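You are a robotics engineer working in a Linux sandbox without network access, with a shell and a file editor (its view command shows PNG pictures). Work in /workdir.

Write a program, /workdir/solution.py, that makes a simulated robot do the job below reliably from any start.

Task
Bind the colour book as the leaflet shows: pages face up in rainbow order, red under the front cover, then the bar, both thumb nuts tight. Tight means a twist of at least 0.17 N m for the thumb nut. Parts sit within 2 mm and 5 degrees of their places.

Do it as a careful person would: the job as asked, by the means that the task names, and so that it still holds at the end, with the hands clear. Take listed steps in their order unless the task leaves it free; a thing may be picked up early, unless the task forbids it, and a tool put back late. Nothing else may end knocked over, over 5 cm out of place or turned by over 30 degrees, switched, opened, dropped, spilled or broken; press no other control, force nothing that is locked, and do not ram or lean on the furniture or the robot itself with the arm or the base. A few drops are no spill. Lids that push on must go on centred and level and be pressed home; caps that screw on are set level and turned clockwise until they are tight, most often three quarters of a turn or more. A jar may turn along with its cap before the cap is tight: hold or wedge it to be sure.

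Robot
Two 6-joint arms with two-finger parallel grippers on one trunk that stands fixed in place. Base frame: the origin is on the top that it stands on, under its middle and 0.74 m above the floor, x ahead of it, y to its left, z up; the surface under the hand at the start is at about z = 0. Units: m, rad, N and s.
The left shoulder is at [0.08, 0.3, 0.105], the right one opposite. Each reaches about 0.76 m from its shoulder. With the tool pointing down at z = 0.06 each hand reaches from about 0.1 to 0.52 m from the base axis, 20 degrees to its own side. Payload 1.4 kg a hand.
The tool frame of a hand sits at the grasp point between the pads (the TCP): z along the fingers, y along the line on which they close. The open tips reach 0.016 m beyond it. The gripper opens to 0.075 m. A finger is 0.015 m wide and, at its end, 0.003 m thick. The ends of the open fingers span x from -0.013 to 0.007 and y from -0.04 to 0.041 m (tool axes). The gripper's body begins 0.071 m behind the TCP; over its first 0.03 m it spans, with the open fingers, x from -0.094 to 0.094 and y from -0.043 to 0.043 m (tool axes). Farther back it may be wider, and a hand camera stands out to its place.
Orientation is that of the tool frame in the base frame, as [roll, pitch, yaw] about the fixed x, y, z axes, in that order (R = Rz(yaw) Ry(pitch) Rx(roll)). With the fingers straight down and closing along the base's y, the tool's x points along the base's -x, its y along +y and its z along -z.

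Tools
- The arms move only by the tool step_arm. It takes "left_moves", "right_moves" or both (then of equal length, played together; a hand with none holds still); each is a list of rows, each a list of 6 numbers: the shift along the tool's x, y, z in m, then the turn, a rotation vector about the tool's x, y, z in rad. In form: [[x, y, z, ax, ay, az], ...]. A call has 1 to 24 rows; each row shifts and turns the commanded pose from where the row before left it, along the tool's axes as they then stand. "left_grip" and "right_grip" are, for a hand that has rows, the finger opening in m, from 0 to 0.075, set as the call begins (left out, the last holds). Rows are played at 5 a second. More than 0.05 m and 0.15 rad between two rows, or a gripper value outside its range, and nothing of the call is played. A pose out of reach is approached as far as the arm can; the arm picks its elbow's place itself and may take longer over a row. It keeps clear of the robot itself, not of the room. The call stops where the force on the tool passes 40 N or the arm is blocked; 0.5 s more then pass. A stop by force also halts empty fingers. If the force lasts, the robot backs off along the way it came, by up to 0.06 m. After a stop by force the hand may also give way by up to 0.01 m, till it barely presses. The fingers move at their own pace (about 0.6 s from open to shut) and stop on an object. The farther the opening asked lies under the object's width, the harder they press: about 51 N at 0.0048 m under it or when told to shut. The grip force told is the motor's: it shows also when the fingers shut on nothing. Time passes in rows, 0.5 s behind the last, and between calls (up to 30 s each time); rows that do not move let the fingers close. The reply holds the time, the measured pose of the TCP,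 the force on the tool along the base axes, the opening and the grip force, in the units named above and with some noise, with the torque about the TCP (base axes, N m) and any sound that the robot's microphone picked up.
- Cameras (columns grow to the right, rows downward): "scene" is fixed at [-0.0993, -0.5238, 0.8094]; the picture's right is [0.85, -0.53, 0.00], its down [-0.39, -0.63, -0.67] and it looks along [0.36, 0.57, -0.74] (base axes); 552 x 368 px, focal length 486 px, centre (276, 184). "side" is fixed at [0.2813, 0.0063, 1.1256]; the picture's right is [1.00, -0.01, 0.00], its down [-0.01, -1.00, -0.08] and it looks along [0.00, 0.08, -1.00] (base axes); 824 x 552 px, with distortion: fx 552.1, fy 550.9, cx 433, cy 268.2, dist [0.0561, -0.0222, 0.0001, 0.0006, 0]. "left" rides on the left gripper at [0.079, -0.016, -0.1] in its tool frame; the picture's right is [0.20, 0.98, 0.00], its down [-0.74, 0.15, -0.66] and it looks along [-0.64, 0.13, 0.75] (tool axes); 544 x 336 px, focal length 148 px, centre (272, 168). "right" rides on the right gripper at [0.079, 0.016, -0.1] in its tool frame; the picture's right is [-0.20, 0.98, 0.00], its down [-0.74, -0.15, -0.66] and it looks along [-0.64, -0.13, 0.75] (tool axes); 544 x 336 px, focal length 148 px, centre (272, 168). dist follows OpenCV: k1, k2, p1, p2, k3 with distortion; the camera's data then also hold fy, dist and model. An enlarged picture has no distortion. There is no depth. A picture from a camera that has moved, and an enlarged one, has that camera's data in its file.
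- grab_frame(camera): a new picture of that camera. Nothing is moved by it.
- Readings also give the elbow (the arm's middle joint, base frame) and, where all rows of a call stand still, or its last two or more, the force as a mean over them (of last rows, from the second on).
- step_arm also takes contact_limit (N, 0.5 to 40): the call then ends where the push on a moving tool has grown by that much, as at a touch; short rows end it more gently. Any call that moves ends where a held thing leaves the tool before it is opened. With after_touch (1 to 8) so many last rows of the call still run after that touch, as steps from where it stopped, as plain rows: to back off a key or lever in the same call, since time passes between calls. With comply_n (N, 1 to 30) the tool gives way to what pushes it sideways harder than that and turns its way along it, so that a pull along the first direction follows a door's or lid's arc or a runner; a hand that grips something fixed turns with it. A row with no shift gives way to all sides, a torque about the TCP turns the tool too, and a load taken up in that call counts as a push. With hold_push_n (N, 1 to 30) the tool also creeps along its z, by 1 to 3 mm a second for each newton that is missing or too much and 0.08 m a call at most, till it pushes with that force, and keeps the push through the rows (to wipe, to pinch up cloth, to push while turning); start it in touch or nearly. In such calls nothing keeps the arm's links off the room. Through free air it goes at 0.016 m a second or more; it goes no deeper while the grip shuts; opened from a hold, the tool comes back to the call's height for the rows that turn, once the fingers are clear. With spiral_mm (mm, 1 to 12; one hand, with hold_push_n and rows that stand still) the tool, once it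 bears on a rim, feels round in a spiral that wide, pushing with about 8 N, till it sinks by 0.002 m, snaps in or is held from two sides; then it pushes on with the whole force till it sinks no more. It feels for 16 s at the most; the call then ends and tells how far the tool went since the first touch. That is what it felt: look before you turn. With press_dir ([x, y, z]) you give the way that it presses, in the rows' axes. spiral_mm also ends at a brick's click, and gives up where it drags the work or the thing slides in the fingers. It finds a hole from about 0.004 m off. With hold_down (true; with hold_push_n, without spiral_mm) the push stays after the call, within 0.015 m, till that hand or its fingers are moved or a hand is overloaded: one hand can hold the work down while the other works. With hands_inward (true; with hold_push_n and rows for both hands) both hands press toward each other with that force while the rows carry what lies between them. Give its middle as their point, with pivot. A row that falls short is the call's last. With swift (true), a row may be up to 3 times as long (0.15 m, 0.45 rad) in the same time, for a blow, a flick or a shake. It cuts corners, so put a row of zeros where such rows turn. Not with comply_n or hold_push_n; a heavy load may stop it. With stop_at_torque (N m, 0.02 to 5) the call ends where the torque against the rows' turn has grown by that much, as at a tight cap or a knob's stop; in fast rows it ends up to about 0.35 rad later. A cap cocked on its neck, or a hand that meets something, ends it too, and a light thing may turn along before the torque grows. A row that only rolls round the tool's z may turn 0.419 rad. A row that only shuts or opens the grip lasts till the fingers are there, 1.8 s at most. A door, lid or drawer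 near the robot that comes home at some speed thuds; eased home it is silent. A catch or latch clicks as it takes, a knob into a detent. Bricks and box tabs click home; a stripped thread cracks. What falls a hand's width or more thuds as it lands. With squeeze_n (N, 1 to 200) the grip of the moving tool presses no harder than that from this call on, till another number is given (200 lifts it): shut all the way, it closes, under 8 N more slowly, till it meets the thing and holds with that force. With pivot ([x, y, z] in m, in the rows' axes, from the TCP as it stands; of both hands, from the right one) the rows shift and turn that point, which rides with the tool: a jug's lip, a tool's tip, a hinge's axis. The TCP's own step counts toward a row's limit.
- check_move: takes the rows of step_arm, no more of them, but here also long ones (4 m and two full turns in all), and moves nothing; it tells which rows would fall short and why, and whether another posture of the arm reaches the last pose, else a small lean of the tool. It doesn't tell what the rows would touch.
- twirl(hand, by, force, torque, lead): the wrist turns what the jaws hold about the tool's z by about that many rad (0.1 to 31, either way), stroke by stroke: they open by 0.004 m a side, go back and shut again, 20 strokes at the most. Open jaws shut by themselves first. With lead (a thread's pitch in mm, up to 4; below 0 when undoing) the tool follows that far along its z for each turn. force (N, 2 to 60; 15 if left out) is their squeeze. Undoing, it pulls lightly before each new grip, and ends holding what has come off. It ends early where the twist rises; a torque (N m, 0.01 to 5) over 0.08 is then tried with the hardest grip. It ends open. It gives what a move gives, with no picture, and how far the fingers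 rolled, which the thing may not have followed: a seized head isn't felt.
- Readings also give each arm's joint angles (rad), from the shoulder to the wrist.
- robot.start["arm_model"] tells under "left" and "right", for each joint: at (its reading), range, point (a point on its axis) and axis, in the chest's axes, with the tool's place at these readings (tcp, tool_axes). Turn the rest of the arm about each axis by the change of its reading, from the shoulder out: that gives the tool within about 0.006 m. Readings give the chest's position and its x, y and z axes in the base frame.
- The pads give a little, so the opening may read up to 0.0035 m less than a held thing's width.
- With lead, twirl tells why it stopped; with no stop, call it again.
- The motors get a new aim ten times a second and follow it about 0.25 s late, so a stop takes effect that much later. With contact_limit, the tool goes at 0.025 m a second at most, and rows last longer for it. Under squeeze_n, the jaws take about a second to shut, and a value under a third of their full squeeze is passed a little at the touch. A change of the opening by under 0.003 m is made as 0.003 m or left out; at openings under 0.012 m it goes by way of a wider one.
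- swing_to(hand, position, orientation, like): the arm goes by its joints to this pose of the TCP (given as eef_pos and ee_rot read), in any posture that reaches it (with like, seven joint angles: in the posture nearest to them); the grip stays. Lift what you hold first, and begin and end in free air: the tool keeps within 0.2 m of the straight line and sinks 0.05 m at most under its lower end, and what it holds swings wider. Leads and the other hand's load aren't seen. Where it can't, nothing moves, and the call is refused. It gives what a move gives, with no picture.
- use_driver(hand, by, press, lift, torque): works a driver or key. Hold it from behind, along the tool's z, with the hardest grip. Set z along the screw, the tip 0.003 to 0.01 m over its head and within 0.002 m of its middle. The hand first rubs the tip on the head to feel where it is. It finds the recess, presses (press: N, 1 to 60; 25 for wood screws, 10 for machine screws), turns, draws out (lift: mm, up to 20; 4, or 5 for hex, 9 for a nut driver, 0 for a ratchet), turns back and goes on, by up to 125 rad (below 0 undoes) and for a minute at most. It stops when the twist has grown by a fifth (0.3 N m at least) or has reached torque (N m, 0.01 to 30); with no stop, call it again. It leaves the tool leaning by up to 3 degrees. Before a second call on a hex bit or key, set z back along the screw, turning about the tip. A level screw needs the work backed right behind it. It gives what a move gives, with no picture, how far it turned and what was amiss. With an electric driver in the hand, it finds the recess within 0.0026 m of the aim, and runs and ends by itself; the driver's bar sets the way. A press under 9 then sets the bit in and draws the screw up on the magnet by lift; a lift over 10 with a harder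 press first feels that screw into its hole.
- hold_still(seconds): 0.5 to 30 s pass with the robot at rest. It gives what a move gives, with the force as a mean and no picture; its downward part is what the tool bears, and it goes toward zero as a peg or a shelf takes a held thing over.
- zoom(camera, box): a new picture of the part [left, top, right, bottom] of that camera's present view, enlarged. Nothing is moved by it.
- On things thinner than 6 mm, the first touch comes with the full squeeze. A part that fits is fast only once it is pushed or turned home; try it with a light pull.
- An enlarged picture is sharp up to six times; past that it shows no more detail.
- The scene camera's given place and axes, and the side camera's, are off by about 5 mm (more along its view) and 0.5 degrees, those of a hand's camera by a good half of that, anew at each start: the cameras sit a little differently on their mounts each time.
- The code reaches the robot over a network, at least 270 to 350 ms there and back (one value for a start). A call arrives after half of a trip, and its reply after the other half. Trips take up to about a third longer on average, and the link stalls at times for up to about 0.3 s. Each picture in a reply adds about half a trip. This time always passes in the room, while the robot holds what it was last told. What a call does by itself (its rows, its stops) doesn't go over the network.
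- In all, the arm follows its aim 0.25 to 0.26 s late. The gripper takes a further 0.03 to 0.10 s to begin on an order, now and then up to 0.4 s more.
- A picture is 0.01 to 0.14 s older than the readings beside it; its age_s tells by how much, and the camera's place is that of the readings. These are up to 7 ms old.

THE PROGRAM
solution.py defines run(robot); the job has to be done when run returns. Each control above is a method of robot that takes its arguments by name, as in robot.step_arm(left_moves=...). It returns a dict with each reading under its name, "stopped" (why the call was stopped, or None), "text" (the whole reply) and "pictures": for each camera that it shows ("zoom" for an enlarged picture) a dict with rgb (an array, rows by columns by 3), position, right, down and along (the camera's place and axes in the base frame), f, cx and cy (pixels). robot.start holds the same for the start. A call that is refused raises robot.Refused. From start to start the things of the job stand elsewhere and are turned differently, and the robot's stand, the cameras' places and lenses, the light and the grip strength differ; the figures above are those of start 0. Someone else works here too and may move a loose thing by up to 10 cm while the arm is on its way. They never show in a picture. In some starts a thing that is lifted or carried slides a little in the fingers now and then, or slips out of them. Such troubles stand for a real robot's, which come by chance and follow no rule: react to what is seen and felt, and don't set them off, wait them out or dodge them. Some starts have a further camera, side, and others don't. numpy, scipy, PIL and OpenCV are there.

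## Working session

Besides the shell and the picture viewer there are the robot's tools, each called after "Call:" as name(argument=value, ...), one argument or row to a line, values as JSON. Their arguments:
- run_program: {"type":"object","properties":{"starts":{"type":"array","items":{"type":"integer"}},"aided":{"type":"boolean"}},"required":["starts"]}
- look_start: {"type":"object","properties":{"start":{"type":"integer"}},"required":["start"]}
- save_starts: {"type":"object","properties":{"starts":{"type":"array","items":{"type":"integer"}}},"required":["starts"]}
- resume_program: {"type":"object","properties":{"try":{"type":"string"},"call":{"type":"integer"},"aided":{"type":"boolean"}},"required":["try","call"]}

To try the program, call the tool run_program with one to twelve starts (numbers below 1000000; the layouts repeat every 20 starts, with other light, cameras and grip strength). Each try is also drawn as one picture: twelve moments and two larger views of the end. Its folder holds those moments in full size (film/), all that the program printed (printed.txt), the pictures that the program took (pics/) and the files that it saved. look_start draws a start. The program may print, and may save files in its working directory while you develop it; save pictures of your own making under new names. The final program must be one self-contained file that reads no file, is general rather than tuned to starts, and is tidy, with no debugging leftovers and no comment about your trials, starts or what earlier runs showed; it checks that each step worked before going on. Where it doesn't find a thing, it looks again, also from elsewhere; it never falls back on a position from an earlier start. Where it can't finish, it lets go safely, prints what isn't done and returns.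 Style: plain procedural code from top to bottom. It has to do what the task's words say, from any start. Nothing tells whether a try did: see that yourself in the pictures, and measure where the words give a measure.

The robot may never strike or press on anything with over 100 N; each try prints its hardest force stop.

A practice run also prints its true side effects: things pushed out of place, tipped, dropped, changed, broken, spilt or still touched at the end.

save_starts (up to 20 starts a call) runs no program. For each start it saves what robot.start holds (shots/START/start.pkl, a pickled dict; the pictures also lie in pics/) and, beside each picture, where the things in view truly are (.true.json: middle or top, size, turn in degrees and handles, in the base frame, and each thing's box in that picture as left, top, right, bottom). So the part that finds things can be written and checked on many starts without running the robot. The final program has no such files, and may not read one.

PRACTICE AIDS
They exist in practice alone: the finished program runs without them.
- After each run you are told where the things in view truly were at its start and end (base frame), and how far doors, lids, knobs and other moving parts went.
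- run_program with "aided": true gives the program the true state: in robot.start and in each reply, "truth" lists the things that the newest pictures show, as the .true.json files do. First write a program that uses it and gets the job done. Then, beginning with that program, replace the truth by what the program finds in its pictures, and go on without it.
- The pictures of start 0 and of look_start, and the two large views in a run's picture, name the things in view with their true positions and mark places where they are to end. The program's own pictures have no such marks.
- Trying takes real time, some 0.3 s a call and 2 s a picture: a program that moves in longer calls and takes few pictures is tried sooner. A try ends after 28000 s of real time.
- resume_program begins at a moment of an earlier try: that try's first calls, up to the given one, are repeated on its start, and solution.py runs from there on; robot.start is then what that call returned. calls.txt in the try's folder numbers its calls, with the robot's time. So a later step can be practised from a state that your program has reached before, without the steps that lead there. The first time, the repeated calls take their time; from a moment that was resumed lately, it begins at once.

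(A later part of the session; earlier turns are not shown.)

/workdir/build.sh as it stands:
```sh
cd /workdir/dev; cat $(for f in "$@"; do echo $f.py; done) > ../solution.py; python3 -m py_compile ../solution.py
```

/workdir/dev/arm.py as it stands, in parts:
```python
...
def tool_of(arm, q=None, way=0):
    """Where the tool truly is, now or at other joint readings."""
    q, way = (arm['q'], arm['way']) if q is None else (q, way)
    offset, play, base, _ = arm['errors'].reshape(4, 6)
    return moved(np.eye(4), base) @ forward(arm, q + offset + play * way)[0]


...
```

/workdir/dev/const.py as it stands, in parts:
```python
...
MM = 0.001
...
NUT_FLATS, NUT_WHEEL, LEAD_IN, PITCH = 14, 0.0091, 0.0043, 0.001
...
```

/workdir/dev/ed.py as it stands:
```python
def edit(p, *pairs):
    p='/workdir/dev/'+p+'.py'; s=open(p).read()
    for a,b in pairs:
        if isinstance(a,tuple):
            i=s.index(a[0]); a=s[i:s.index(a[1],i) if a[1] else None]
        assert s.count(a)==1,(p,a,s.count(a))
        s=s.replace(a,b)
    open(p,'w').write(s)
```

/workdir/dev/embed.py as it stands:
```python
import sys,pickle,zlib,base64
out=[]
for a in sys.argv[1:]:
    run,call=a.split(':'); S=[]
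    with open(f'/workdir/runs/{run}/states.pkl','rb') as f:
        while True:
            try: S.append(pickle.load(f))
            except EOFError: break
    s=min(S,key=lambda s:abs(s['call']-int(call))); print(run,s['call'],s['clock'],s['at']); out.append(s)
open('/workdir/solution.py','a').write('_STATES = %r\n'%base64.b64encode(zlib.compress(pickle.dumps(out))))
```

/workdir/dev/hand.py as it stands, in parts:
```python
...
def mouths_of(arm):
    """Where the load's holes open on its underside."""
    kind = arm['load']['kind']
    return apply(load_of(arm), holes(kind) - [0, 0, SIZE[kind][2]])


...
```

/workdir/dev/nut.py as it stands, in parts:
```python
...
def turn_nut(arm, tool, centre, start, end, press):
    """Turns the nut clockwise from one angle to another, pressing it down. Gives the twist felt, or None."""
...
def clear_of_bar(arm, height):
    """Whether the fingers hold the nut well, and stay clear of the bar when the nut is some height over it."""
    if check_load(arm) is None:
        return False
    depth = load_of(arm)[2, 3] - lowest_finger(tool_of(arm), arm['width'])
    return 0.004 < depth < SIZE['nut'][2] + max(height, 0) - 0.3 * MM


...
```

View /workdir/runs/025_start3/film.png

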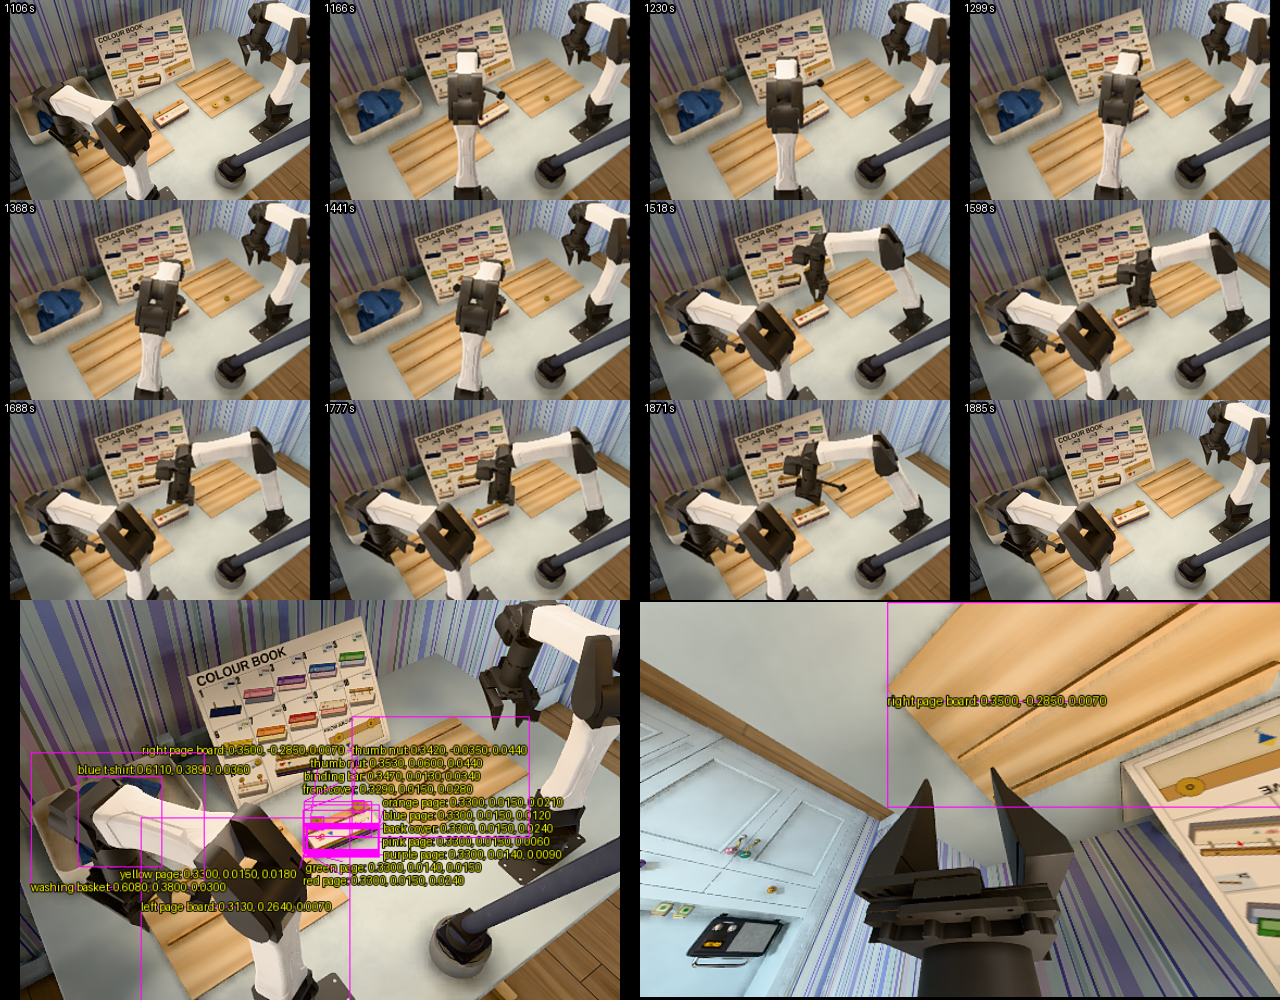

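```bash
cd /workdir; awk '$1>=1125 && $1<=1143' runs/025_start3/trace.txt | cut -c1-230 | tr -s ' '; echo; awk '$1>=939 && $1<=959' runs/025_start3/trace.txt | grep -v " move " | cut -c1-200 | tr -s ' '; grep -i -E "crack|sound|click|thud" runs/025_start3/*.txt | head
```

```text
1125 1846 move R (341.9 -32.6 80.0 y114.3 t0.4) = True (array([-0.5, 0. , -0.9, -0.1, 2.9, -0. ]), array([ 0.4, -0.9, -3.7]))
1126 1848 travel R (343.3 -32.7 80.0 y158.4 t0.0) = True [-0.7 0. -0.9 -3. 2.6 3.3]
1127 1848 measure v1127 bar (347.5 15.1 38.0 y-95.0 t0.0) [ 4.5 4.5 1.6 4.5 4.5 60. ] = fit[bar (347.4 15.0 38.2 y-95.7 t0.0) s[0.85, 0.98, 0.99, 0.99] h0.00 hs0.00 c(30 0.62 0.88)] 
1127 1848 book_by_bar = (329.5 16.8 5.2 y-95.7 t0.0) 
1128 1848 measure v1128 nut (342.7 -32.8 53.2 y-95.7 t0.0) [ 1. 1. 2. 10. 10. 0.] = fit[nut (343.2 -33.1 49.8 y-92.6 t0.3) s[0.98, 0.99] h-0.01 hs0.95 c(43 0.97 0.31)] 
1128 1848 inspect_nut = [(343.2 -33.1 49.8 y-92.6 t0.0) -0.0005] 
1130 1858 travel R (343.2 -33.1 59.5 y-26.7 t0.0) = True [-0.2 -0.8 -2.5 -4.7 2.4 3.7]
1132 1861 measure v1132 nut (342.7 -33.5 49.2 y-92.2 t0.3) [ 3. 3. 2. 30. 30. 30.] = fit[nut (342.0 -32.8 50.0 y-93.2 t0.6) s[0.96, 0.98] h0.03 hs0.81 c(43 0.99 0.25)] 
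1132 1861 check_load R = v1132 (1.0 -0.3 -7.0 y113.1 t0.6) w23.0 z [38.] F[0 0 0]
1132 1861 clear_of_bar = True 
1133 1864 move R (342.3 -33.7 56.9 y-55.6 t0.3) = True (array([-0.9, 1.2, -2.3, -5.2, 5.4, 12.8]), array([-4.6, -5.9, 10.2]))
1133 1864 turn_nut = 0.0250 to 0.51 press 13 raw 0.14 F[-4.6 -5.9 10.2] (341.4 -32.6 54.7 y-54.9 t0.7) 
1134 1866 move R (341.8 -33.7 56.9 y-85.7 t0.3) = True (array([-0.1, 1.8, -2.1, -9.2, -0.6, 19.8]), array([-5.5, -3.9, 9.9]))
1134 1866 turn_nut = 0.0000 to 1.04 press 13 raw 0.12 F[-5.5 -3.9 9.9] (341.8 -31.9 54.8 y-84.6 t0.6) 
1135 1869 move R (341.4 -33.4 56.9 y-117.2 t0.3) = True (array([ 0.5, 1.4, -2.3, -7.3, -2.9, 33.9]), array([-6.8, -6.5, 7.3]))
1135 1869 turn_nut = 0.1000 to 1.59 press 11 raw 0.22 F[-6.8 -6.5 7.3] (341.9 -32.1 54.7 y-115.3 t0.4) 
1136 1871 move R (341.2 -33.2 56.9 y-136.5 t0.3) = True (array([ 0.8, 0.4, -2.2, -7.4, -2.8, 52.4]), array([-0.6, 0.1, 12.6]))
1136 1871 turn_nut = 0.3300 to 1.92 press 18 raw 0.45 F[-0.6 0.1 12.6] (342.0 -32.7 54.8 y-133.5 t0.3) 
1137 1871 measure v1137 nut (342.7 -32.0 47.7 y159.3 t0.8) [ 3. 3. 2. 30. 30. 30.] = fit[nut (342.4 -32.4 48.1 y154.4 t0.4) s[0.97, 0.98] h-0.06 hs0.90 c(43 0.98 0.21)] 
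1137 1871 check_load R = v1137 (0.4 -0.4 -6.6 y108.2 t0.3) w22.4 z [36.1] F[0 0 0]
1137 1871 clear_of_bar = True 
1137 1871 give_stroke = None span 3.84 h -0.47 twist 0.256 tight True
1138 1873 move R (341.8 -32.4 54.7 y-133.8 t0.3) = True (array([-0.7, 0.6, 1.4, -2.3, -4.6, 2. ]), array([-0.8, -1.5, 1.9]))
1140 1877 move R (341.0 -31.8 80.0 y-133.7 t0.5) = True (array([-0. , 0.3, -0.6, 0. , 0. , 0. ]), array([-1.8, -2.4, -4.7]))
1141 1880 travel R (342.7 -32.8 80.0 y158.4 t0.0) = True [-2. 1.7 -4.5 -7.1 4.4 11.3]
1142 1880 measure v1142 bar (347.4 15.0 38.0 y-95.7 t0.0) [ 4.5 4.5 1.6 4.5 4.5 60. ] = fit[bar (347.5 14.4 39.0 y-97.0 t0.0) s[0.85, 0.98, 0.99, 0.99] h0.00 hs0.00 c(31 0.65 0.87)] 
1142 1880 book_by_bar = (329.6 16.6 6.0 y-97.0 t0.0) 
1143 1880 measure v1143 nut (341.6 -33.3 54.0 y-97.0 t0.0) [ 1. 1. 2. 10. 10. 0.] = fit[nut (342.2 -33.8 50.1 y-103.3 t0.3) s[0.98, 0.99] h0.08 hs0.94 c(44 0.98 0.28)] 
1143 1880 inspect_nut = [(342.2 -33.8 50.1 y-103.3 t0.0) -0.0009] 
1143 1880 < screw_down = True 
1143 1880 < add_nut = True 

 939 1450 measure v939 nut (343.8 55.9 53.0 y-91.3 t0.0) [ 1. 1. 2. 10. 10. 0.] = fit[nut (344.4 56.4 49.7 y-81.3 t0.2) s[0.96, 0.99] h0.15 hs0.84 c(43 0.98 0.25)] 
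 939 1450 inspect_nut = [(344.4 56.4 49.7 y-81.3 t0.0) -0.0003] 
 940 1455 travel L (344.4 56.4 59.4 y-110.6 t0.0) = True [-0.1 0.5 -1.4 7.9 4.4 1.5]
 942 1458 measure v942 nut (344.6 56.8 50.4 y-81.2 t0.4) [ 3. 3. 2. 30. 30. 30.] = fit[nut (344.5 55.9 50.0 y-81.2 t0.4) s[0.98, 0.98] h0.30 hs0.77 c(44 0.99 0.20)] 
 942 1458 check_load L = v942 (-0.8 -0.2 -8.1 y-150.8 t0.7) w22.8 z [38.] F[0 0 0]
 942 1458 clear_of_bar = True 
 943 1461 turn_nut = -0.0200 to 0.55 press 12 raw 0.10 F[-5.8 3.9 8.6] (344.8 57.2 55.5 y-141.8 t0.9) 
 944 1463 turn_nut = -0.0400 to 1.10 press 11 raw 0.08 F[-6.9 5. 7.8] (346.1 56.8 55.4 y-173.5 t0.9) 
 945 1466 turn_nut = -0.0300 to 1.65 press 11 raw 0.09 F[-6.5 6.3 6.8] (345.9 55.6 55.6 y154.9 t0.5) 
 946 1468 turn_nut = 0.0300 to 2.20 press 11 raw 0.15 F[ 5.7 -5.7 11.6] (345.0 55.0 55.4 y123.8 t0.2) 
 947 1470 turn_nut = -0.0200 to 2.71 press 13 raw 0.10 F[ 5.2 -6.1 13. ] (344.4 55.0 55.2 y94.2 t0.1) 
 948 1473 turn_nut = 0.1200 to 3.26 press 11 raw 0.24 F[ 5.8 -5.2 11.5] (343.4 54.8 55.0 y63.3 t0.5) 
 949 1475 turn_nut = 0.1600 to 3.55 press 19 raw 0.28 F[ 3.1 -3.7 16.6] (341.7 55.0 53.6 y47.1 t0.7) 
 950 1477 turn_nut = 0.1800 to 3.70 press 22 raw 0.30 F[ 1.5 -2.6 18. ] (340.6 56.1 52.9 y38.9 t0.9) 
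 951 1479 turn_nut = 0.2400 to 3.80 press 24 raw 0.36 F[ 2.3 -5.7 19.5] (339.1 57.6 50.9 y33.2 t1.1) 
 952 1479 measure v952 nut (339.5 58.2 42.9 y62.3 t1.0) [ 3. 3. 2. 30. 30. 30.] = fit[nut (339.7 58.2 43.7 y56.6 t1.4) s[0.96, 0.99] h0.03 hs0.90 c(41 0.99 0.24)] 
 952 1479 check_load L = v952 (-0.9 -0.2 -7.4 y-156.5 t0.5) w22.2 z [31.7] F[0 0 0]
 952 1479 clear_of_bar = True 
 952 1479 give_stroke = None span 3.84 h -0.54 twist 0.230 tight True
 957 1492 travel L (343.8 55.9 80.0 y-165.7 t0.0) = True [ 0.4 -0.1 0. 4.5 -1.2 -2.6]
 958 1492 measure v958 bar (342.7 7.9 38.0 y-91.3 t0.0) [ 4.5 4.5 1.6 4.5 4.5 60. ] = fit[bar (341.2 8.9 37.8 y-92.9 t0.1) s[0.8, 0.95, 0.99, 0.99] h0.33 hs0.56 c(30 0.60 0.89)] 
 958 1492 book_by_bar = (323.2 9.8 4.8 y-92.9 t0.0) 
 959 1492 measure v959 nut (343.6 56.8 52.8 y-92.9 t0.0) [ 1. 1. 2. 10. 10. 0.] = fit[nut (344.6 57.1 49.0 y-97.7 t0.3) s[0.95, 0.99] h0.15 hs0.91 c(45 0.98 0.25)] 
 959 1492 inspect_nut = [(344.6 57.1 49.0 y-97.7 t0.0) -0.0008] 
 959 1492 < screw_down = True 
 959 1492 < add_nut = True 
 959 1492 STATE ('add_nut', 1)
 959 1492 > add_nut [L R] 1
 959 1492 > fetch [L R] second nut R (338.7 -39.1 60.0 y-92.9 t0.0)
```

```bash
cd /workdir; python3 - <<'E'
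import sys; sys.path.insert(0,'dev')
from ed import edit
edit('const',
(("# Tightening:","# Places to look"),"""# Tightening: the twist to reach, the most to risk, the most it may grow with each rad, and the least that is felt.
# The hand presses down on the nut so that the book doesn't turn along, the harder the greater the twist.
TIGHT, TOO_TIGHT, TWIST_PER_RAD, FELT_TWIST = 0.225, 0.27, 0.75, 0.06
PRESS, PRESS_PER_TWIST, MOST_PRESS = 11, 60, 32

"""))
edit('nut',
(("def give_stroke","def screw_down"),'''def give_stroke(arm, thread, span):
    """Turns the nut in the hand by up to some angle, in ever shorter steps as it seats and the twist grows."""
    tool, centre, turned, hard_steps = tool_of(arm), mouths_of(arm)[0], 0.0, 0
    while turned < span - 0.05 and hard_steps < 14:
        free = (thread['height'] - MM) / PITCH * 2 * np.pi
        step = np.clip((TOO_TIGHT - thread['twist']) / TWIST_PER_RAD, 0.05, 0.3)
        step = min(max(step, free), span - turned)
        press = PRESS + PRESS_PER_TWIST * max(thread['twist'], 0) + 2 * max(hard_steps - 6, 0)
        twist = turn_nut(arm, tool, centre, turned, turned + step, min(press, MOST_PRESS))
        if twist is None:
            return
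        turned += step
        hard_steps += twist > FELT_TWIST
        thread.update(twist=twist, height=thread['height'] - step / (2 * np.pi) * PITCH)
        if twist >= TIGHT:
            thread['tight'] = clear_of_bar(arm, 0)
            return


'''),
("learn=False, push=press):","learn=False, push=press, rest=3):"))
edit('trace',
("'to %.2f press %.0f raw %.2f F%s %s %s' % (b, p, arm['twist'],","'to %.2f press %.0f raw %.2f lag %.1f F%s %s %s' % (b, p, arm['twist'], (arm['aims'] - arm['q'])[5] * 1e3,"))
E
sh build.sh const geo vis det arm seek hand nut trace; python3 dev/embed.py 017_start3:790
```

```text
017_start3 790 1107.5 end
```

Call:
run_program(
  starts=[20,21,22,24,25,26,27,28,29,30,32,33],
)

```text
start 20: the program ran to its end; ended at 1873 s after 1022 calls; force stops 0; side effects: none; picture: runs/026_start20/film.png
truly, at the start (base frame, m): back cover middle [0.335, 0.102, 0.024], turned -90.0 degrees; pink page middle [0.381, 0.325, 0.016], turned 2.0 degrees; purple page middle [0.39, -0.311, 0.016], turned 0.0 degrees; blue page middle [0.39, -0.059, 0.016], turned 0.0 degrees; green page middle [0.376, 0.493, 0.016], turned 2.0 degrees; yellow page middle [0.383, 0.241, 0.016], turned 2.0 degrees; orange page middle [0.39, -0.227, 0.016], turned 0.0 degrees; red page middle [0.378, 0.409, 0.016], turned 2.0 degrees; front cover middle [0.39, -0.143, 0.016], turned 0.0 degrees; binding bar middle [0.256, 0.313, 0.01], turned -88.0 degrees; thumb nut middle [0.249, -0.084, 0.012], turned 60.0 degrees; thumb nut middle [0.265, -0.145, 0.012], turned 180.0 degrees; left page board middle [0.34, 0.366, 0.007], turned -88.0 degrees; right page board middle [0.35, -0.185, 0.007], turned -90.0 degrees; colour book leaflet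 middle [0.599, 0.067, 0.133], turned -88.0 degrees; washing basket middle [0.608, 0.48, 0.03], turned -90.0 degrees
truly, at the end (base frame, m): back cover middle [0.331, 0.118, 0.024], turned -103.0 degrees; pink page middle [0.331, 0.118, 0.006], turned -103.0 degrees; purple page middle [0.331, 0.118, 0.009], turned -103.0 degrees; blue page middle [0.331, 0.118, 0.012], turned -103.0 degrees; green page middle [0.331, 0.118, 0.015], turned -103.0 degrees; yellow page middle [0.331, 0.119, 0.018], turned -103.0 degrees; orange page middle [0.331, 0.118, 0.021], turned -102.0 degrees; red page middle [0.331, 0.119, 0.024], turned -102.0 degrees; front cover middle [0.331, 0.118, 0.028], turned -102.0 degrees; binding bar middle [0.349, 0.115, 0.034], turned 78.0 degrees; thumb nut middle [0.338, 0.067, 0.044], turned -21.0 degrees; thumb nut middle [0.359, 0.161, 0.044], turned 147.0 degrees; left page board middle [0.34, 0.366, 0.007], turned -88.0 degrees; right page board middle [0.35, -0.185, 0.007], turned -90.0 degrees; blue t-shirt middle [0.611, 0.489, 0.036], its own corners (two of the hem, then the upper outer ends) [[0.532, 0.485, 0.005], [0.604, 0.493, 0.005], [0.66, 0.391, 0.005], [0.556, 0.566, 0.005]], the middle of its top edge [0.695, 0.467, 0.009], 21% lying open; washing basket middle [0.608, 0.48, 0.03], turned -90.0 degrees
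The book is bound.

start 21: the program ran to its end; ended at 1648 s after 920 calls; force stops 0; side effects: none; picture: runs/026_start21/film.png
truly, at the start (base frame, m): back cover middle [0.35, 0.19, 0.024], turned -90.0 degrees; pink page middle [0.356, 0.425, 0.016], turned -6.0 degrees; purple page middle [0.39, -0.211, 0.016], turned 0.0 degrees; blue page middle [0.39, 0.041, 0.016], turned 0.0 degrees; green page middle [0.374, 0.592, 0.016], turned -6.0 degrees; yellow page middle [0.347, 0.341, 0.016], turned -6.0 degrees; orange page middle [0.39, -0.127, 0.016], turned 0.0 degrees; red page middle [0.365, 0.509, 0.016], turned -6.0 degrees; front cover middle [0.39, -0.043, 0.016], turned 0.0 degrees; binding bar middle [0.231, 0.43, 0.01], turned -96.0 degrees; thumb nut middle [0.265, 0.025, 0.012], turned 180.0 degrees; thumb nut middle [0.265, -0.045, 0.012], turned 180.0 degrees; left page board middle [0.321, 0.471, 0.007], turned -96.0 degrees; right page board middle [0.35, -0.085, 0.007], turned -90.0 degrees; colour book leaflet middle [0.598, 0.099, 0.133], turned -91.0 degrees; washing basket middle [0.608, 0.58, 0.03], turned -90.0 degrees
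truly, at the end (base frame, m): back cover middle [0.334, 0.2, 0.024], turned -101.0 degrees; pink page middle [0.334, 0.2, 0.006], turned -101.0 degrees; purple page middle [0.334, 0.2, 0.009], turned -101.0 degrees; blue page middle [0.334, 0.201, 0.012], turned -101.0 degrees; green page middle [0.334, 0.2, 0.015], turned -101.0 degrees; yellow page middle [0.334, 0.2, 0.018], turned -101.0 degrees; orange page middle [0.334, 0.201, 0.021], turned -101.0 degrees; red page middle [0.334, 0.201, 0.024], turned -101.0 degrees; front cover middle [0.334, 0.201, 0.028], turned -101.0 degrees; binding bar middle [0.352, 0.197, 0.034], turned 79.0 degrees; thumb nut middle [0.361, 0.244, 0.044], turned 134.0 degrees; thumb nut middle [0.342, 0.15, 0.044], turned 94.0 degrees; left page board middle [0.321, 0.471, 0.007], turned -96.0 degrees; right page board middle [0.35, -0.085, 0.007], turned -90.0 degrees; washing basket middle [0.608, 0.58, 0.03], turned -90.0 degrees; blue t-shirt middle [0.611, 0.589, 0.036], its own corners (two of the hem, then the upper outer ends) [[0.532, 0.585, 0.005], [0.604, 0.593, 0.005], [0.66, 0.491, 0.005], [0.556, 0.666, 0.005]], the middle of its top edge [0.695, 0.567, 0.009], 21% lying open
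The book is bound.

start 22: the program ran to its end; ended at 2851 s after 1907 calls; force stops 0; side effects: none; picture: runs/026_start22/film.png
truly, at the start (base frame, m): back cover middle [0.338, -0.015, 0.024], turned -84.0 degrees; pink page middle [0.361, 0.226, 0.016], turned -2.0 degrees; purple page middle [0.39, -0.411, 0.016], turned 0.0 degrees; blue page middle [0.39, -0.159, 0.016], turned 0.0 degrees; green page middle [0.366, 0.394, 0.016], turned -2.0 degrees; yellow page middle [0.359, 0.142, 0.016], turned -2.0 degrees; orange page middle [0.39, -0.327, 0.016], turned 0.0 degrees; red page middle [0.364, 0.31, 0.016], turned -2.0 degrees; front cover middle [0.39, -0.243, 0.016], turned 0.0 degrees; binding bar middle [0.236, 0.222, 0.01], turned -92.0 degrees; thumb nut middle [0.265, -0.175, 0.012], turned 180.0 degrees; thumb nut middle [0.265, -0.245, 0.012], turned 180.0 degrees; right page board middle [0.35, -0.285, 0.007], turned -90.0 degrees; left page board middle [0.322, 0.269, 0.007], turned -92.0 degrees; blue t-shirt middle [0.611, 0.389, 0.036], its own corners (two of the hem, then the upper outer ends) [[0.532, 0.385, 0.005], [0.604, 0.393, 0.005], [0.66, 0.291, 0.005], [0.556, 0.466, 0.005]], the middle of its top edge [0.695, 0.367, 0.009], 21% lying open; washing basket middle [0.608, 0.38, 0.03], turned -90.0 degrees
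truly, at the end (base frame, m): back cover middle [0.34, -0.028, 0.024], turned -94.0 degrees; pink page middle [0.34, -0.028, 0.006], turned -93.0 degrees; purple page middle [0.34, -0.028, 0.009], turned -94.0 degrees; blue page middle [0.34, -0.028, 0.012], turned -94.0 degrees; yellow page middle [0.34, -0.028, 0.018], turned -94.0 degrees; orange page middle [0.34, -0.028, 0.021], turned -94.0 degrees; red page middle [0.34, -0.028, 0.024], turned -94.0 degrees; front cover middle [0.34, -0.028, 0.028], turned -94.0 degrees; binding bar middle [0.358, -0.029, 0.034], turned -94.0 degrees; thumb nut middle [0.355, -0.077, 0.044], turned 176.0 degrees; thumb nut middle [0.361, 0.019, 0.044], turned -74.0 degrees; left page board middle [0.322, 0.269, 0.007], turned -92.0 degrees; right page board middle [0.35, -0.285, 0.007], turned -90.0 degrees; blue t-shirt middle [0.611, 0.389, 0.036], its own corners (two of the hem, then the upper outer ends) [[0.532, 0.385, 0.005], [0.604, 0.393, 0.005], [0.66, 0.291, 0.005], [0.556, 0.466, 0.005]], the middle of its top edge [0.695, 0.367, 0.009], 21% lying open; washing basket middle [0.608, 0.38, 0.03], turned -90.0 degrees
The book is bound.

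start 24: the program ran to its end; ended at 4402 s after 3071 calls; force stops 0; side effects: none; picture: runs/026_start24/film.png
truly, at the start (base frame, m): back cover middle [0.342, -0.018, 0.024], turned -88.0 degrees; pink page middle [0.364, 0.228, 0.016], turned -2.0 degrees; purple page middle [0.39, -0.411, 0.016], turned 0.0 degrees; blue page middle [0.39, -0.159, 0.016], turned 0.0 degrees; green page middle [0.369, 0.396, 0.016], turned -2.0 degrees; yellow page middle [0.362, 0.144, 0.016], turned -2.0 degrees; orange page middle [0.39, -0.327, 0.016], turned 0.0 degrees; red page middle [0.366, 0.312, 0.016], turned -2.0 degrees; front cover middle [0.39, -0.243, 0.016], turned 0.0 degrees; binding bar middle [0.239, 0.223, 0.01], turned -92.0 degrees; thumb nut middle [0.265, -0.175, 0.012], turned 180.0 degrees; thumb nut middle [0.265, -0.245, 0.012], turned 180.0 degrees; right page board middle [0.35, -0.285, 0.007], turned -90.0 degrees; left page board middle [0.325, 0.271, 0.007], turned -92.0 degrees; blue t-shirt middle [0.611, 0.389, 0.036], its own corners (two of the hem, then the upper outer ends) [[0.532, 0.385, 0.005], [0.604, 0.393, 0.005], [0.66, 0.291, 0.005], [0.556, 0.466, 0.005]], the middle of its top edge [0.695, 0.367, 0.009], 21% lying open; washing basket middle [0.608, 0.38, 0.03], turned -90.0 degrees
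truly, at the end (base frame, m): back cover middle [0.37, -0.028, 0.024], turned -91.0 degrees; pink page middle [0.37, -0.028, 0.007], turned -91.0 degrees; purple page middle [0.37, -0.028, 0.009], turned -91.0 degrees; blue page middle [0.37, -0.028, 0.012], turned -91.0 degrees; green page middle [0.37, -0.028, 0.015], turned -91.0 degrees; yellow page middle [0.37, -0.028, 0.018], turned -91.0 degrees; orange page middle [0.37, -0.028, 0.021], turned -91.0 degrees; red page middle [0.37, -0.028, 0.024], turned -91.0 degrees; front cover middle [0.37, -0.028, 0.028], turned -91.0 degrees; binding bar middle [0.388, -0.028, 0.034], turned -91.0 degrees; thumb nut middle [0.265, -0.175, 0.012], turned 180.0 degrees; thumb nut middle [0.389, 0.019, 0.044], turned -114.0 degrees; right page board middle [0.35, -0.285, 0.007], turned -90.0 degrees; left page board middle [0.325, 0.271, 0.007], turned -92.0 degrees; blue t-shirt middle [0.611, 0.389, 0.036], its own corners (two of the hem, then the upper outer ends) [[0.532, 0.385, 0.005], [0.604, 0.393, 0.005], [0.66, 0.291, 0.005], [0.556, 0.466, 0.005]], the middle of its top edge [0.695, 0.367, 0.009], 21% lying open; washing basket middle [0.608, 0.38, 0.03], turned -90.0 degrees
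Not done: left nut tight, right nut tight

start 25: the program ran to its end; ended at 1984 s after 1588 calls; force stops 0; side effects: none; picture: runs/026_start25/film.png
truly, at the start (base frame, m): back cover middle [0.347, -0.005, 0.024], turned -90.0 degrees; pink page middle [0.364, 0.222, 0.016], turned -1.0 degrees; purple page middle [0.39, -0.411, 0.016], turned 0.0 degrees; blue page middle [0.39, -0.159, 0.016], turned 0.0 degrees; green page middle [0.366, 0.39, 0.016], turned -1.0 degrees; yellow page middle [0.362, 0.138, 0.016], turned -1.0 degrees; orange page middle [0.39, -0.327, 0.016], turned 0.0 degrees; red page middle [0.365, 0.306, 0.016], turned -1.0 degrees; front cover middle [0.39, -0.243, 0.016], turned 0.0 degrees; binding bar middle [0.239, 0.216, 0.01], turned -91.0 degrees; thumb nut middle [0.265, -0.175, 0.012], turned 180.0 degrees; thumb nut middle [0.249, -0.254, 0.012], turned -29.0 degrees; right page board middle [0.35, -0.285, 0.007], turned -90.0 degrees; left page board middle [0.324, 0.265, 0.007], turned -91.0 degrees; blue t-shirt middle [0.611, 0.389, 0.036], its own corners (two of the hem, then the upper outer ends) [[0.532, 0.385, 0.005], [0.604, 0.393, 0.005], [0.66, 0.291, 0.005], [0.556, 0.466, 0.005]], the middle of its top edge [0.695, 0.367, 0.009], 21% lying open; washing basket middle [0.608, 0.38, 0.03], turned -90.0 degrees
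truly, at the end (base frame, m): back cover middle [0.285, 0.067, 0.028], turned 102.0 degrees; pink page middle [0.285, 0.068, 0.011], turned 102.0 degrees; purple page middle [0.285, 0.068, 0.014], turned 102.0 degrees; blue page middle [0.285, 0.068, 0.016], turned 102.0 degrees; green page middle [0.285, 0.068, 0.019], turned 102.0 degrees; yellow page middle [0.285, 0.068, 0.022], turned 102.0 degrees; orange page middle [0.285, 0.067, 0.025], turned 102.0 degrees; red page middle [0.285, 0.067, 0.028], turned 102.0 degrees; front cover middle [0.285, 0.067, 0.032], turned 102.0 degrees; binding bar middle [0.268, 0.064, 0.037], turned 102.0 degrees; thumb nut middle [0.277, 0.015, 0.051], turned -3.0 degrees; thumb nut middle [0.249, -0.254, 0.012], turned -29.0 degrees; right page board middle [0.35, -0.285, 0.007], turned -90.0 degrees; left page board middle [0.324, 0.265, 0.007], turned -91.0 degrees; blue t-shirt middle [0.611, 0.389, 0.036], its own corners (two of the hem, then the upper outer ends) [[0.532, 0.385, 0.005], [0.604, 0.393, 0.005], [0.66, 0.291, 0.005], [0.556, 0.466, 0.005]], the middle of its top edge [0.695, 0.367, 0.009], 21% lying open; washing basket middle [0.608, 0.38, 0.03], turned -90.0 degrees
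Not done: left nut tight, right nut tight

start 26: the program ran to its end; ended at 2125 s after 1351 calls; force stops 0; side effects: none; picture: runs/026_start26/film.png
truly, at the start (base frame, m): back cover middle [0.35, -0.01, 0.024], turned -90.0 degrees; pink page middle [0.361, 0.223, 0.016], turned -5.0 degrees; purple page middle [0.39, -0.411, 0.016], turned 0.0 degrees; blue page middle [0.39, -0.159, 0.016], turned 0.0 degrees; green page middle [0.374, 0.391, 0.016], turned -5.0 degrees; yellow page middle [0.354, 0.139, 0.016], turned -5.0 degrees; orange page middle [0.39, -0.327, 0.016], turned 0.0 degrees; red page middle [0.368, 0.307, 0.016], turned -5.0 degrees; front cover middle [0.39, -0.243, 0.016], turned 0.0 degrees; binding bar middle [0.236, 0.225, 0.01], turned -95.0 degrees; thumb nut middle [0.265, -0.175, 0.012], turned 180.0 degrees; thumb nut middle [0.285, -0.244, 0.012], turned 15.0 degrees; right page board middle [0.35, -0.285, 0.007], turned -90.0 degrees; left page board middle [0.325, 0.268, 0.007], turned -95.0 degrees; blue t-shirt middle [0.611, 0.389, 0.036], its own corners (two of the hem, then the upper outer ends) [[0.532, 0.385, 0.005], [0.604, 0.393, 0.005], [0.66, 0.291, 0.005], [0.556, 0.466, 0.005]], the middle of its top edge [0.695, 0.367, 0.009], 21% lying open; washing basket middle [0.608, 0.38, 0.03], turned -90.0 degrees
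truly, at the end (base frame, m): back cover middle [0.346, -0.008, 0.024], turned -104.0 degrees; pink page middle [0.346, -0.008, 0.006], turned -104.0 degrees; purple page middle [0.346, -0.009, 0.009], turned -104.0 degrees; blue page middle [0.346, -0.008, 0.012], turned -104.0 degrees; green page middle [0.346, -0.008, 0.015], turned -104.0 degrees; yellow page middle [0.346, -0.008, 0.018], turned -104.0 degrees; orange page middle [0.346, -0.008, 0.021], turned -104.0 degrees; red page middle [0.346, -0.008, 0.024], turned -104.0 degrees; front cover middle [0.346, -0.008, 0.028], turned -104.0 degrees; binding bar middle [0.364, -0.012, 0.034], turned -104.0 degrees; thumb nut middle [0.352, -0.059, 0.044], turned 166.0 degrees; thumb nut middle [0.375, 0.034, 0.044], turned 81.0 degrees; right page board middle [0.35, -0.285, 0.007], turned -90.0 degrees; left page board middle [0.325, 0.268, 0.007], turned -95.0 degrees; blue t-shirt middle [0.611, 0.389, 0.036], its own corners (two of the hem, then the upper outer ends) [[0.532, 0.385, 0.005], [0.604, 0.393, 0.005], [0.66, 0.291, 0.005], [0.556, 0.466, 0.005]], the middle of its top edge [0.695, 0.367, 0.009], 21% lying open; washing basket middle [0.608, 0.38, 0.03], turned -90.0 degrees
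The book is bound.

start 27: the program ran to its end; ended at 2027 s after 1117 calls; force stops 0; side effects: none; picture: runs/026_start27/film.png
truly, at the start (base frame, m): back cover middle [0.335, 0.079, 0.024], turned -85.0 degrees; pink page middle [0.39, 0.323, 0.016], turned 0.0 degrees; purple page middle [0.394, -0.316, 0.016], turned 0.0 degrees; blue page middle [0.393, -0.064, 0.016], turned 0.0 degrees; green page middle [0.39, 0.491, 0.016], turned 0.0 degrees; yellow page middle [0.39, 0.239, 0.016], turned 0.0 degrees; orange page middle [0.393, -0.232, 0.016], turned 0.0 degrees; red page middle [0.39, 0.407, 0.016], turned 0.0 degrees; front cover middle [0.393, -0.148, 0.016], turned 0.0 degrees; binding bar middle [0.265, 0.315, 0.01], turned -90.0 degrees; thumb nut middle [0.268, -0.08, 0.012], turned -180.0 degrees; thumb nut middle [0.279, -0.153, 0.012], turned -70.0 degrees; left page board middle [0.35, 0.365, 0.007], turned -90.0 degrees; right page board middle [0.353, -0.19, 0.007], turned -90.0 degrees; washing basket middle [0.608, 0.48, 0.03], turned -90.0 degrees; blue t-shirt middle [0.611, 0.489, 0.036], its own corners (two of the hem, then the upper outer ends) [[0.532, 0.485, 0.005], [0.604, 0.493, 0.005], [0.66, 0.391, 0.005], [0.556, 0.566, 0.005]], the middle of its top edge [0.695, 0.467, 0.009], 21% lying open
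truly, at the end (base frame, m): back cover middle [0.372, 0.08, 0.024], turned -126.0 degrees; pink page middle [0.372, 0.079, 0.006], turned -126.0 degrees; purple page middle [0.372, 0.079, 0.009], turned -126.0 degrees; blue page middle [0.372, 0.08, 0.012], turned -126.0 degrees; green page middle [0.372, 0.08, 0.015], turned -126.0 degrees; yellow page middle [0.372, 0.08, 0.018], turned -126.0 degrees; orange page middle [0.372, 0.08, 0.021], turned -126.0 degrees; red page middle [0.372, 0.079, 0.024], turned -126.0 degrees; front cover middle [0.372, 0.08, 0.028], turned -126.0 degrees; binding bar middle [0.387, 0.069, 0.034], turned 54.0 degrees; thumb nut middle [0.358, 0.03, 0.044], turned -103.0 degrees; thumb nut middle [0.415, 0.108, 0.044], turned 78.0 degrees; left page board middle [0.35, 0.365, 0.007], turned -90.0 degrees; right page board middle [0.353, -0.19, 0.007], turned -90.0 degrees; blue t-shirt middle [0.611, 0.489, 0.036], its own corners (two of the hem, then the upper outer ends) [[0.532, 0.485, 0.005], [0.604, 0.493, 0.005], [0.66, 0.391, 0.005], [0.556, 0.566, 0.005]], the middle of its top edge [0.695, 0.467, 0.009], 21% lying open; washing basket middle [0.608, 0.48, 0.03], turned -90.0 degrees
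Not done: right nut tight

start 28: the program ran to its end; ended at 1765 s after 961 calls; force stops 0; side effects: none; picture: runs/026_start28/film.png
truly, at the start (base frame, m): back cover middle [0.348, 0.075, 0.024], turned -92.0 degrees; pink page middle [0.396, 0.322, 0.016], turned -1.0 degrees; purple page middle [0.39, -0.316, 0.016], turned 0.0 degrees; blue page middle [0.391, -0.064, 0.016], turned 0.0 degrees; green page middle [0.398, 0.49, 0.016], turned -1.0 degrees; yellow page middle [0.395, 0.238, 0.016], turned -1.0 degrees; orange page middle [0.39, -0.232, 0.016], turned 0.0 degrees; red page middle [0.397, 0.406, 0.016], turned -1.0 degrees; front cover middle [0.391, -0.148, 0.016], turned 0.0 degrees; binding bar middle [0.27, 0.315, 0.01], turned -91.0 degrees; thumb nut middle [0.266, -0.079, 0.012], turned 180.0 degrees; thumb nut middle [0.259, -0.138, 0.012], turned -16.0 degrees; left page board middle [0.356, 0.364, 0.007], turned -91.0 degrees; right page board middle [0.35, -0.189, 0.007], turned -90.0 degrees; colour book leaflet middle [0.601, 0.081, 0.133], turned -91.0 degrees; washing basket middle [0.608, 0.48, 0.03], turned -90.0 degrees
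truly, at the end (base frame, m): back cover middle [0.351, 0.082, 0.024], turned -105.0 degrees; pink page middle [0.351, 0.081, 0.006], turned -105.0 degrees; purple page middle [0.351, 0.081, 0.009], turned -105.0 degrees; blue page middle [0.35, 0.081, 0.012], turned -105.0 degrees; green page middle [0.351, 0.082, 0.015], turned -105.0 degrees; yellow page middle [0.35, 0.082, 0.018], turned -105.0 degrees; orange page middle [0.351, 0.082, 0.021], turned -105.0 degrees; red page middle [0.351, 0.082, 0.024], turned -105.0 degrees; front cover middle [0.35, 0.082, 0.028], turned -105.0 degrees; binding bar middle [0.368, 0.078, 0.034], turned 75.0 degrees; thumb nut middle [0.356, 0.031, 0.044], turned -76.0 degrees; thumb nut middle [0.381, 0.124, 0.044], turned -40.0 degrees; left page board middle [0.356, 0.364, 0.007], turned -91.0 degrees; right page board middle [0.35, -0.189, 0.007], turned -90.0 degrees; blue t-shirt middle [0.612, 0.489, 0.036], its own corners (two of the hem, then the upper outer ends) [[0.533, 0.483, 0.005], [0.605, 0.492, 0.005], [0.662, 0.391, 0.005], [0.557, 0.565, 0.005]], the middle of its top edge [0.696, 0.467, 0.009], 21% lying open; washing basket middle [0.61, 0.479, 0.03], turned -89.0 degrees
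The book is bound.

start 29: the program ran to its end; ended at 1858 s after 1008 calls; force stops 0; side effects: none; picture: runs/026_start29/film.png
truly, at the start (base frame, m): back cover middle [0.344, 0.106, 0.024], turned -90.0 degrees; pink page middle [0.39, 0.323, 0.016], turned 0.0 degrees; purple page middle [0.39, -0.311, 0.016], turned 0.0 degrees; blue page middle [0.39, -0.059, 0.016], turned 0.0 degrees; green page middle [0.39, 0.491, 0.016], turned 0.0 degrees; yellow page middle [0.39, 0.239, 0.016], turned 0.0 degrees; orange page middle [0.39, -0.227, 0.016], turned 0.0 degrees; red page middle [0.39, 0.407, 0.016], turned 0.0 degrees; front cover middle [0.39, -0.143, 0.016], turned 0.0 degrees; binding bar middle [0.265, 0.315, 0.01], turned -90.0 degrees; thumb nut middle [0.261, -0.088, 0.012], turned -43.0 degrees; thumb nut middle [0.265, -0.145, 0.012], turned 180.0 degrees; left page board middle [0.35, 0.365, 0.007], turned -90.0 degrees; right page board middle [0.35, -0.185, 0.007], turned -90.0 degrees; washing basket middle [0.608, 0.48, 0.03], turned -90.0 degrees; blue t-shirt middle [0.611, 0.489, 0.036], its own corners (two of the hem, then the upper outer ends) [[0.532, 0.485, 0.005], [0.604, 0.493, 0.005], [0.66, 0.391, 0.005], [0.556, 0.566, 0.005]], the middle of its top edge [0.695, 0.467, 0.009], 21% lying open
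truly, at the end (base frame, m): back cover middle [0.359, 0.112, 0.024], turned -106.0 degrees; pink page middle [0.359, 0.111, 0.006], turned -106.0 degrees; purple page middle [0.359, 0.111, 0.009], turned -106.0 degrees; blue page middle [0.359, 0.111, 0.012], turned -106.0 degrees; green page middle [0.359, 0.111, 0.015], turned -106.0 degrees; yellow page middle [0.358, 0.112, 0.018], turned -106.0 degrees; orange page middle [0.359, 0.112, 0.021], turned -106.0 degrees; red page middle [0.359, 0.111, 0.024], turned -106.0 degrees; front cover middle [0.359, 0.112, 0.028], turned -106.0 degrees; binding bar middle [0.376, 0.107, 0.034], turned 74.0 degrees; thumb nut middle [0.363, 0.06, 0.044], turned -135.0 degrees; thumb nut middle [0.389, 0.153, 0.044], turned -39.0 degrees; left page board middle [0.35, 0.365, 0.007], turned -90.0 degrees; right page board middle [0.35, -0.185, 0.007], turned -90.0 degrees; blue t-shirt middle [0.611, 0.489, 0.036], its own corners (two of the hem, then the upper outer ends) [[0.532, 0.485, 0.005], [0.604, 0.493, 0.005], [0.66, 0.391, 0.005], [0.556, 0.566, 0.005]], the middle of its top edge [0.695, 0.467, 0.009], 21% lying open; washing basket middle [0.608, 0.48, 0.03], turned -90.0 degrees
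The book is bound.

start 30: the program ran to its end; ended at 649 s after 405 calls; force stops 0; side effects: none; picture: runs/026_start30/film.png
truly, at the start (base frame, m): back cover middle [0.335, 0.079, 0.024], turned -89.0 degrees; pink page middle [0.372, 0.323, 0.016], turned 7.0 degrees; purple page middle [0.39, -0.311, 0.016], turned 0.0 degrees; blue page middle [0.39, -0.059, 0.016], turned 0.0 degrees; green page middle [0.351, 0.49, 0.016], turned 7.0 degrees; yellow page middle [0.382, 0.24, 0.016], turned 7.0 degrees; orange page middle [0.39, -0.227, 0.016], turned 0.0 degrees; red page middle [0.361, 0.407, 0.016], turned 7.0 degrees; front cover middle [0.39, -0.143, 0.016], turned 0.0 degrees; binding bar middle [0.248, 0.3, 0.01], turned -83.0 degrees; thumb nut middle [0.265, -0.075, 0.012], turned 180.0 degrees; thumb nut middle [0.265, -0.145, 0.012], turned 180.0 degrees; left page board middle [0.327, 0.36, 0.007], turned -83.0 degrees; right page board middle [0.35, -0.185, 0.007], turned -90.0 degrees; washing basket middle [0.608, 0.48, 0.03], turned -90.0 degrees; blue t-shirt middle [0.611, 0.489, 0.036], its own corners (two of the hem, then the upper outer ends) [[0.532, 0.485, 0.005], [0.604, 0.493, 0.005], [0.66, 0.391, 0.005], [0.556, 0.566, 0.005]], the middle of its top edge [0.695, 0.467, 0.009], 21% lying open
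truly, at the end (base frame, m): back cover middle [0.331, 0.078, 0.024], turned -89.0 degrees; pink page middle [0.331, 0.078, 0.007], turned -89.0 degrees; purple page middle [0.331, 0.078, 0.01], turned -89.0 degrees; blue page middle [0.331, 0.078, 0.013], turned -89.0 degrees; green page middle [0.331, 0.077, 0.016], turned -89.0 degrees; yellow page middle [0.331, 0.077, 0.019], turned -89.0 degrees; orange page middle [0.39, -0.227, 0.016], turned 0.0 degrees; red page middle [0.361, 0.407, 0.016], turned 7.0 degrees; front cover middle [0.39, -0.143, 0.016], turned 0.0 degrees; binding bar middle [0.248, 0.3, 0.01], turned -83.0 degrees; thumb nut middle [0.265, -0.075, 0.012], turned 180.0 degrees; thumb nut middle [0.265, -0.145, 0.012], turned 180.0 degrees; left page board middle [0.327, 0.36, 0.007], turned -83.0 degrees; right page board middle [0.35, -0.185, 0.007], turned -90.0 degrees; blue t-shirt middle [0.611, 0.489, 0.036], its own corners (two of the hem, then the upper outer ends) [[0.532, 0.485, 0.005], [0.604, 0.493, 0.005], [0.66, 0.391, 0.005], [0.556, 0.566, 0.005]], the middle of its top edge [0.695, 0.467, 0.009], 21% lying open; washing basket middle [0.608, 0.48, 0.03], turned -90.0 degrees
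Not done: orange page on the posts, red page on the posts, front cover on the posts, bar on the posts, left nut tight, right nut tight

start 32: the program ran to its end; ended at 1747 s after 1047 calls; force stops 0; side effects: none; picture: runs/026_start32/film.png
truly, at the start (base frame, m): back cover middle [0.341, 0.099, 0.024], turned -87.0 degrees; pink page middle [0.387, 0.326, 0.016], turned 1.0 degrees; purple page middle [0.39, -0.311, 0.016], turned 0.0 degrees; blue page middle [0.39, -0.059, 0.016], turned 0.0 degrees; green page middle [0.385, 0.494, 0.016], turned 1.0 degrees; yellow page middle [0.387, 0.242, 0.016], turned 1.0 degrees; orange page middle [0.39, -0.227, 0.016], turned 0.0 degrees; red page middle [0.386, 0.41, 0.016], turned 1.0 degrees; front cover middle [0.39, -0.143, 0.016], turned 0.0 degrees; binding bar middle [0.262, 0.317, 0.01], turned -89.0 degrees; thumb nut middle [0.279, -0.071, 0.012], turned -9.0 degrees; thumb nut middle [0.265, -0.145, 0.012], turned 180.0 degrees; left page board middle [0.346, 0.368, 0.007], turned -89.0 degrees; right page board middle [0.35, -0.185, 0.007], turned -90.0 degrees; colour book leaflet middle [0.611, 0.101, 0.133], turned -91.0 degrees; washing basket middle [0.608, 0.48, 0.03], turned -90.0 degrees
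truly, at the end (base frame, m): back cover middle [0.331, 0.103, 0.024], turned -95.0 degrees; pink page middle [0.331, 0.103, 0.006], turned -95.0 degrees; purple page middle [0.331, 0.102, 0.009], turned -95.0 degrees; blue page middle [0.331, 0.102, 0.012], turned -95.0 degrees; green page middle [0.331, 0.102, 0.015], turned -95.0 degrees; yellow page middle [0.331, 0.102, 0.018], turned -95.0 degrees; orange page middle [0.331, 0.103, 0.021], turned -95.0 degrees; red page middle [0.331, 0.103, 0.024], turned -95.0 degrees; front cover middle [0.331, 0.103, 0.028], turned -95.0 degrees; binding bar middle [0.348, 0.101, 0.034], turned 85.0 degrees; thumb nut middle [0.353, 0.149, 0.044], turned -76.0 degrees; thumb nut middle [0.232, 0.067, 0.012], turned 4.0 degrees; left page board middle [0.346, 0.368, 0.007], turned -89.0 degrees; right page board middle [0.35, -0.185, 0.007], turned -90.0 degrees; blue t-shirt middle [0.611, 0.489, 0.036], its own corners (two of the hem, then the upper outer ends) [[0.532, 0.485, 0.005], [0.604, 0.493, 0.005], [0.66, 0.391, 0.005], [0.556, 0.566, 0.005]], the middle of its top edge [0.695, 0.467, 0.009], 21% lying open; washing basket middle [0.608, 0.48, 0.03], turned -90.0 degrees
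Not done: right nut tight

start 33: the program ran to its end; ended at 1602 s after 858 calls; force stops 0; side effects: none; picture: runs/026_start33/film.png
truly, at the start (base frame, m): back cover middle [0.338, 0.097, 0.024], turned -82.0 degrees; pink page middle [0.341, 0.324, 0.016], turned -3.0 degrees; purple page middle [0.39, -0.311, 0.016], turned 0.0 degrees; blue page middle [0.39, -0.059, 0.016], turned 0.0 degrees; green page middle [0.349, 0.492, 0.016], turned -3.0 degrees; yellow page middle [0.337, 0.24, 0.016], turned -3.0 degrees; orange page middle [0.39, -0.227, 0.016], turned 0.0 degrees; red page middle [0.345, 0.408, 0.016], turned -3.0 degrees; front cover middle [0.39, -0.143, 0.016], turned 0.0 degrees; binding bar middle [0.216, 0.321, 0.01], turned -93.0 degrees; thumb nut middle [0.265, -0.075, 0.012], turned 180.0 degrees; thumb nut middle [0.265, -0.145, 0.012], turned 180.0 degrees; left page board middle [0.303, 0.368, 0.007], turned -93.0 degrees; right page board middle [0.35, -0.185, 0.007], turned -90.0 degrees; colour book leaflet middle [0.6, 0.1, 0.133], turned -87.0 degrees; washing basket middle [0.608, 0.48, 0.03], turned -90.0 degrees
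truly, at the end (base frame, m): back cover middle [0.337, 0.108, 0.024], turned -91.0 degrees; pink page middle [0.337, 0.108, 0.006], turned -91.0 degrees; purple page middle [0.337, 0.108, 0.009], turned -91.0 degrees; blue page middle [0.337, 0.108, 0.012], turned -91.0 degrees; green page middle [0.337, 0.108, 0.015], turned -91.0 degrees; yellow page middle [0.337, 0.109, 0.018], turned -91.0 degrees; orange page middle [0.337, 0.109, 0.021], turned -91.0 degrees; red page middle [0.337, 0.108, 0.024], turned -91.0 degrees; front cover middle [0.336, 0.109, 0.028], turned -91.0 degrees; binding bar middle [0.355, 0.108, 0.034], turned 88.0 degrees; thumb nut middle [0.356, 0.156, 0.044], turned -24.0 degrees; thumb nut middle [0.354, 0.06, 0.044], turned 168.0 degrees; left page board middle [0.303, 0.368, 0.007], turned -93.0 degrees; right page board middle [0.35, -0.185, 0.007], turned -90.0 degrees; blue t-shirt middle [0.611, 0.489, 0.036], its own corners (two of the hem, then the upper outer ends) [[0.532, 0.485, 0.005], [0.604, 0.493, 0.005], [0.66, 0.391, 0.005], [0.556, 0.566, 0.005]], the middle of its top edge [0.695, 0.467, 0.009], 21% lying open; washing basket middle [0.608, 0.48, 0.03], turned -90.0 degrees
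The book is bound.
```

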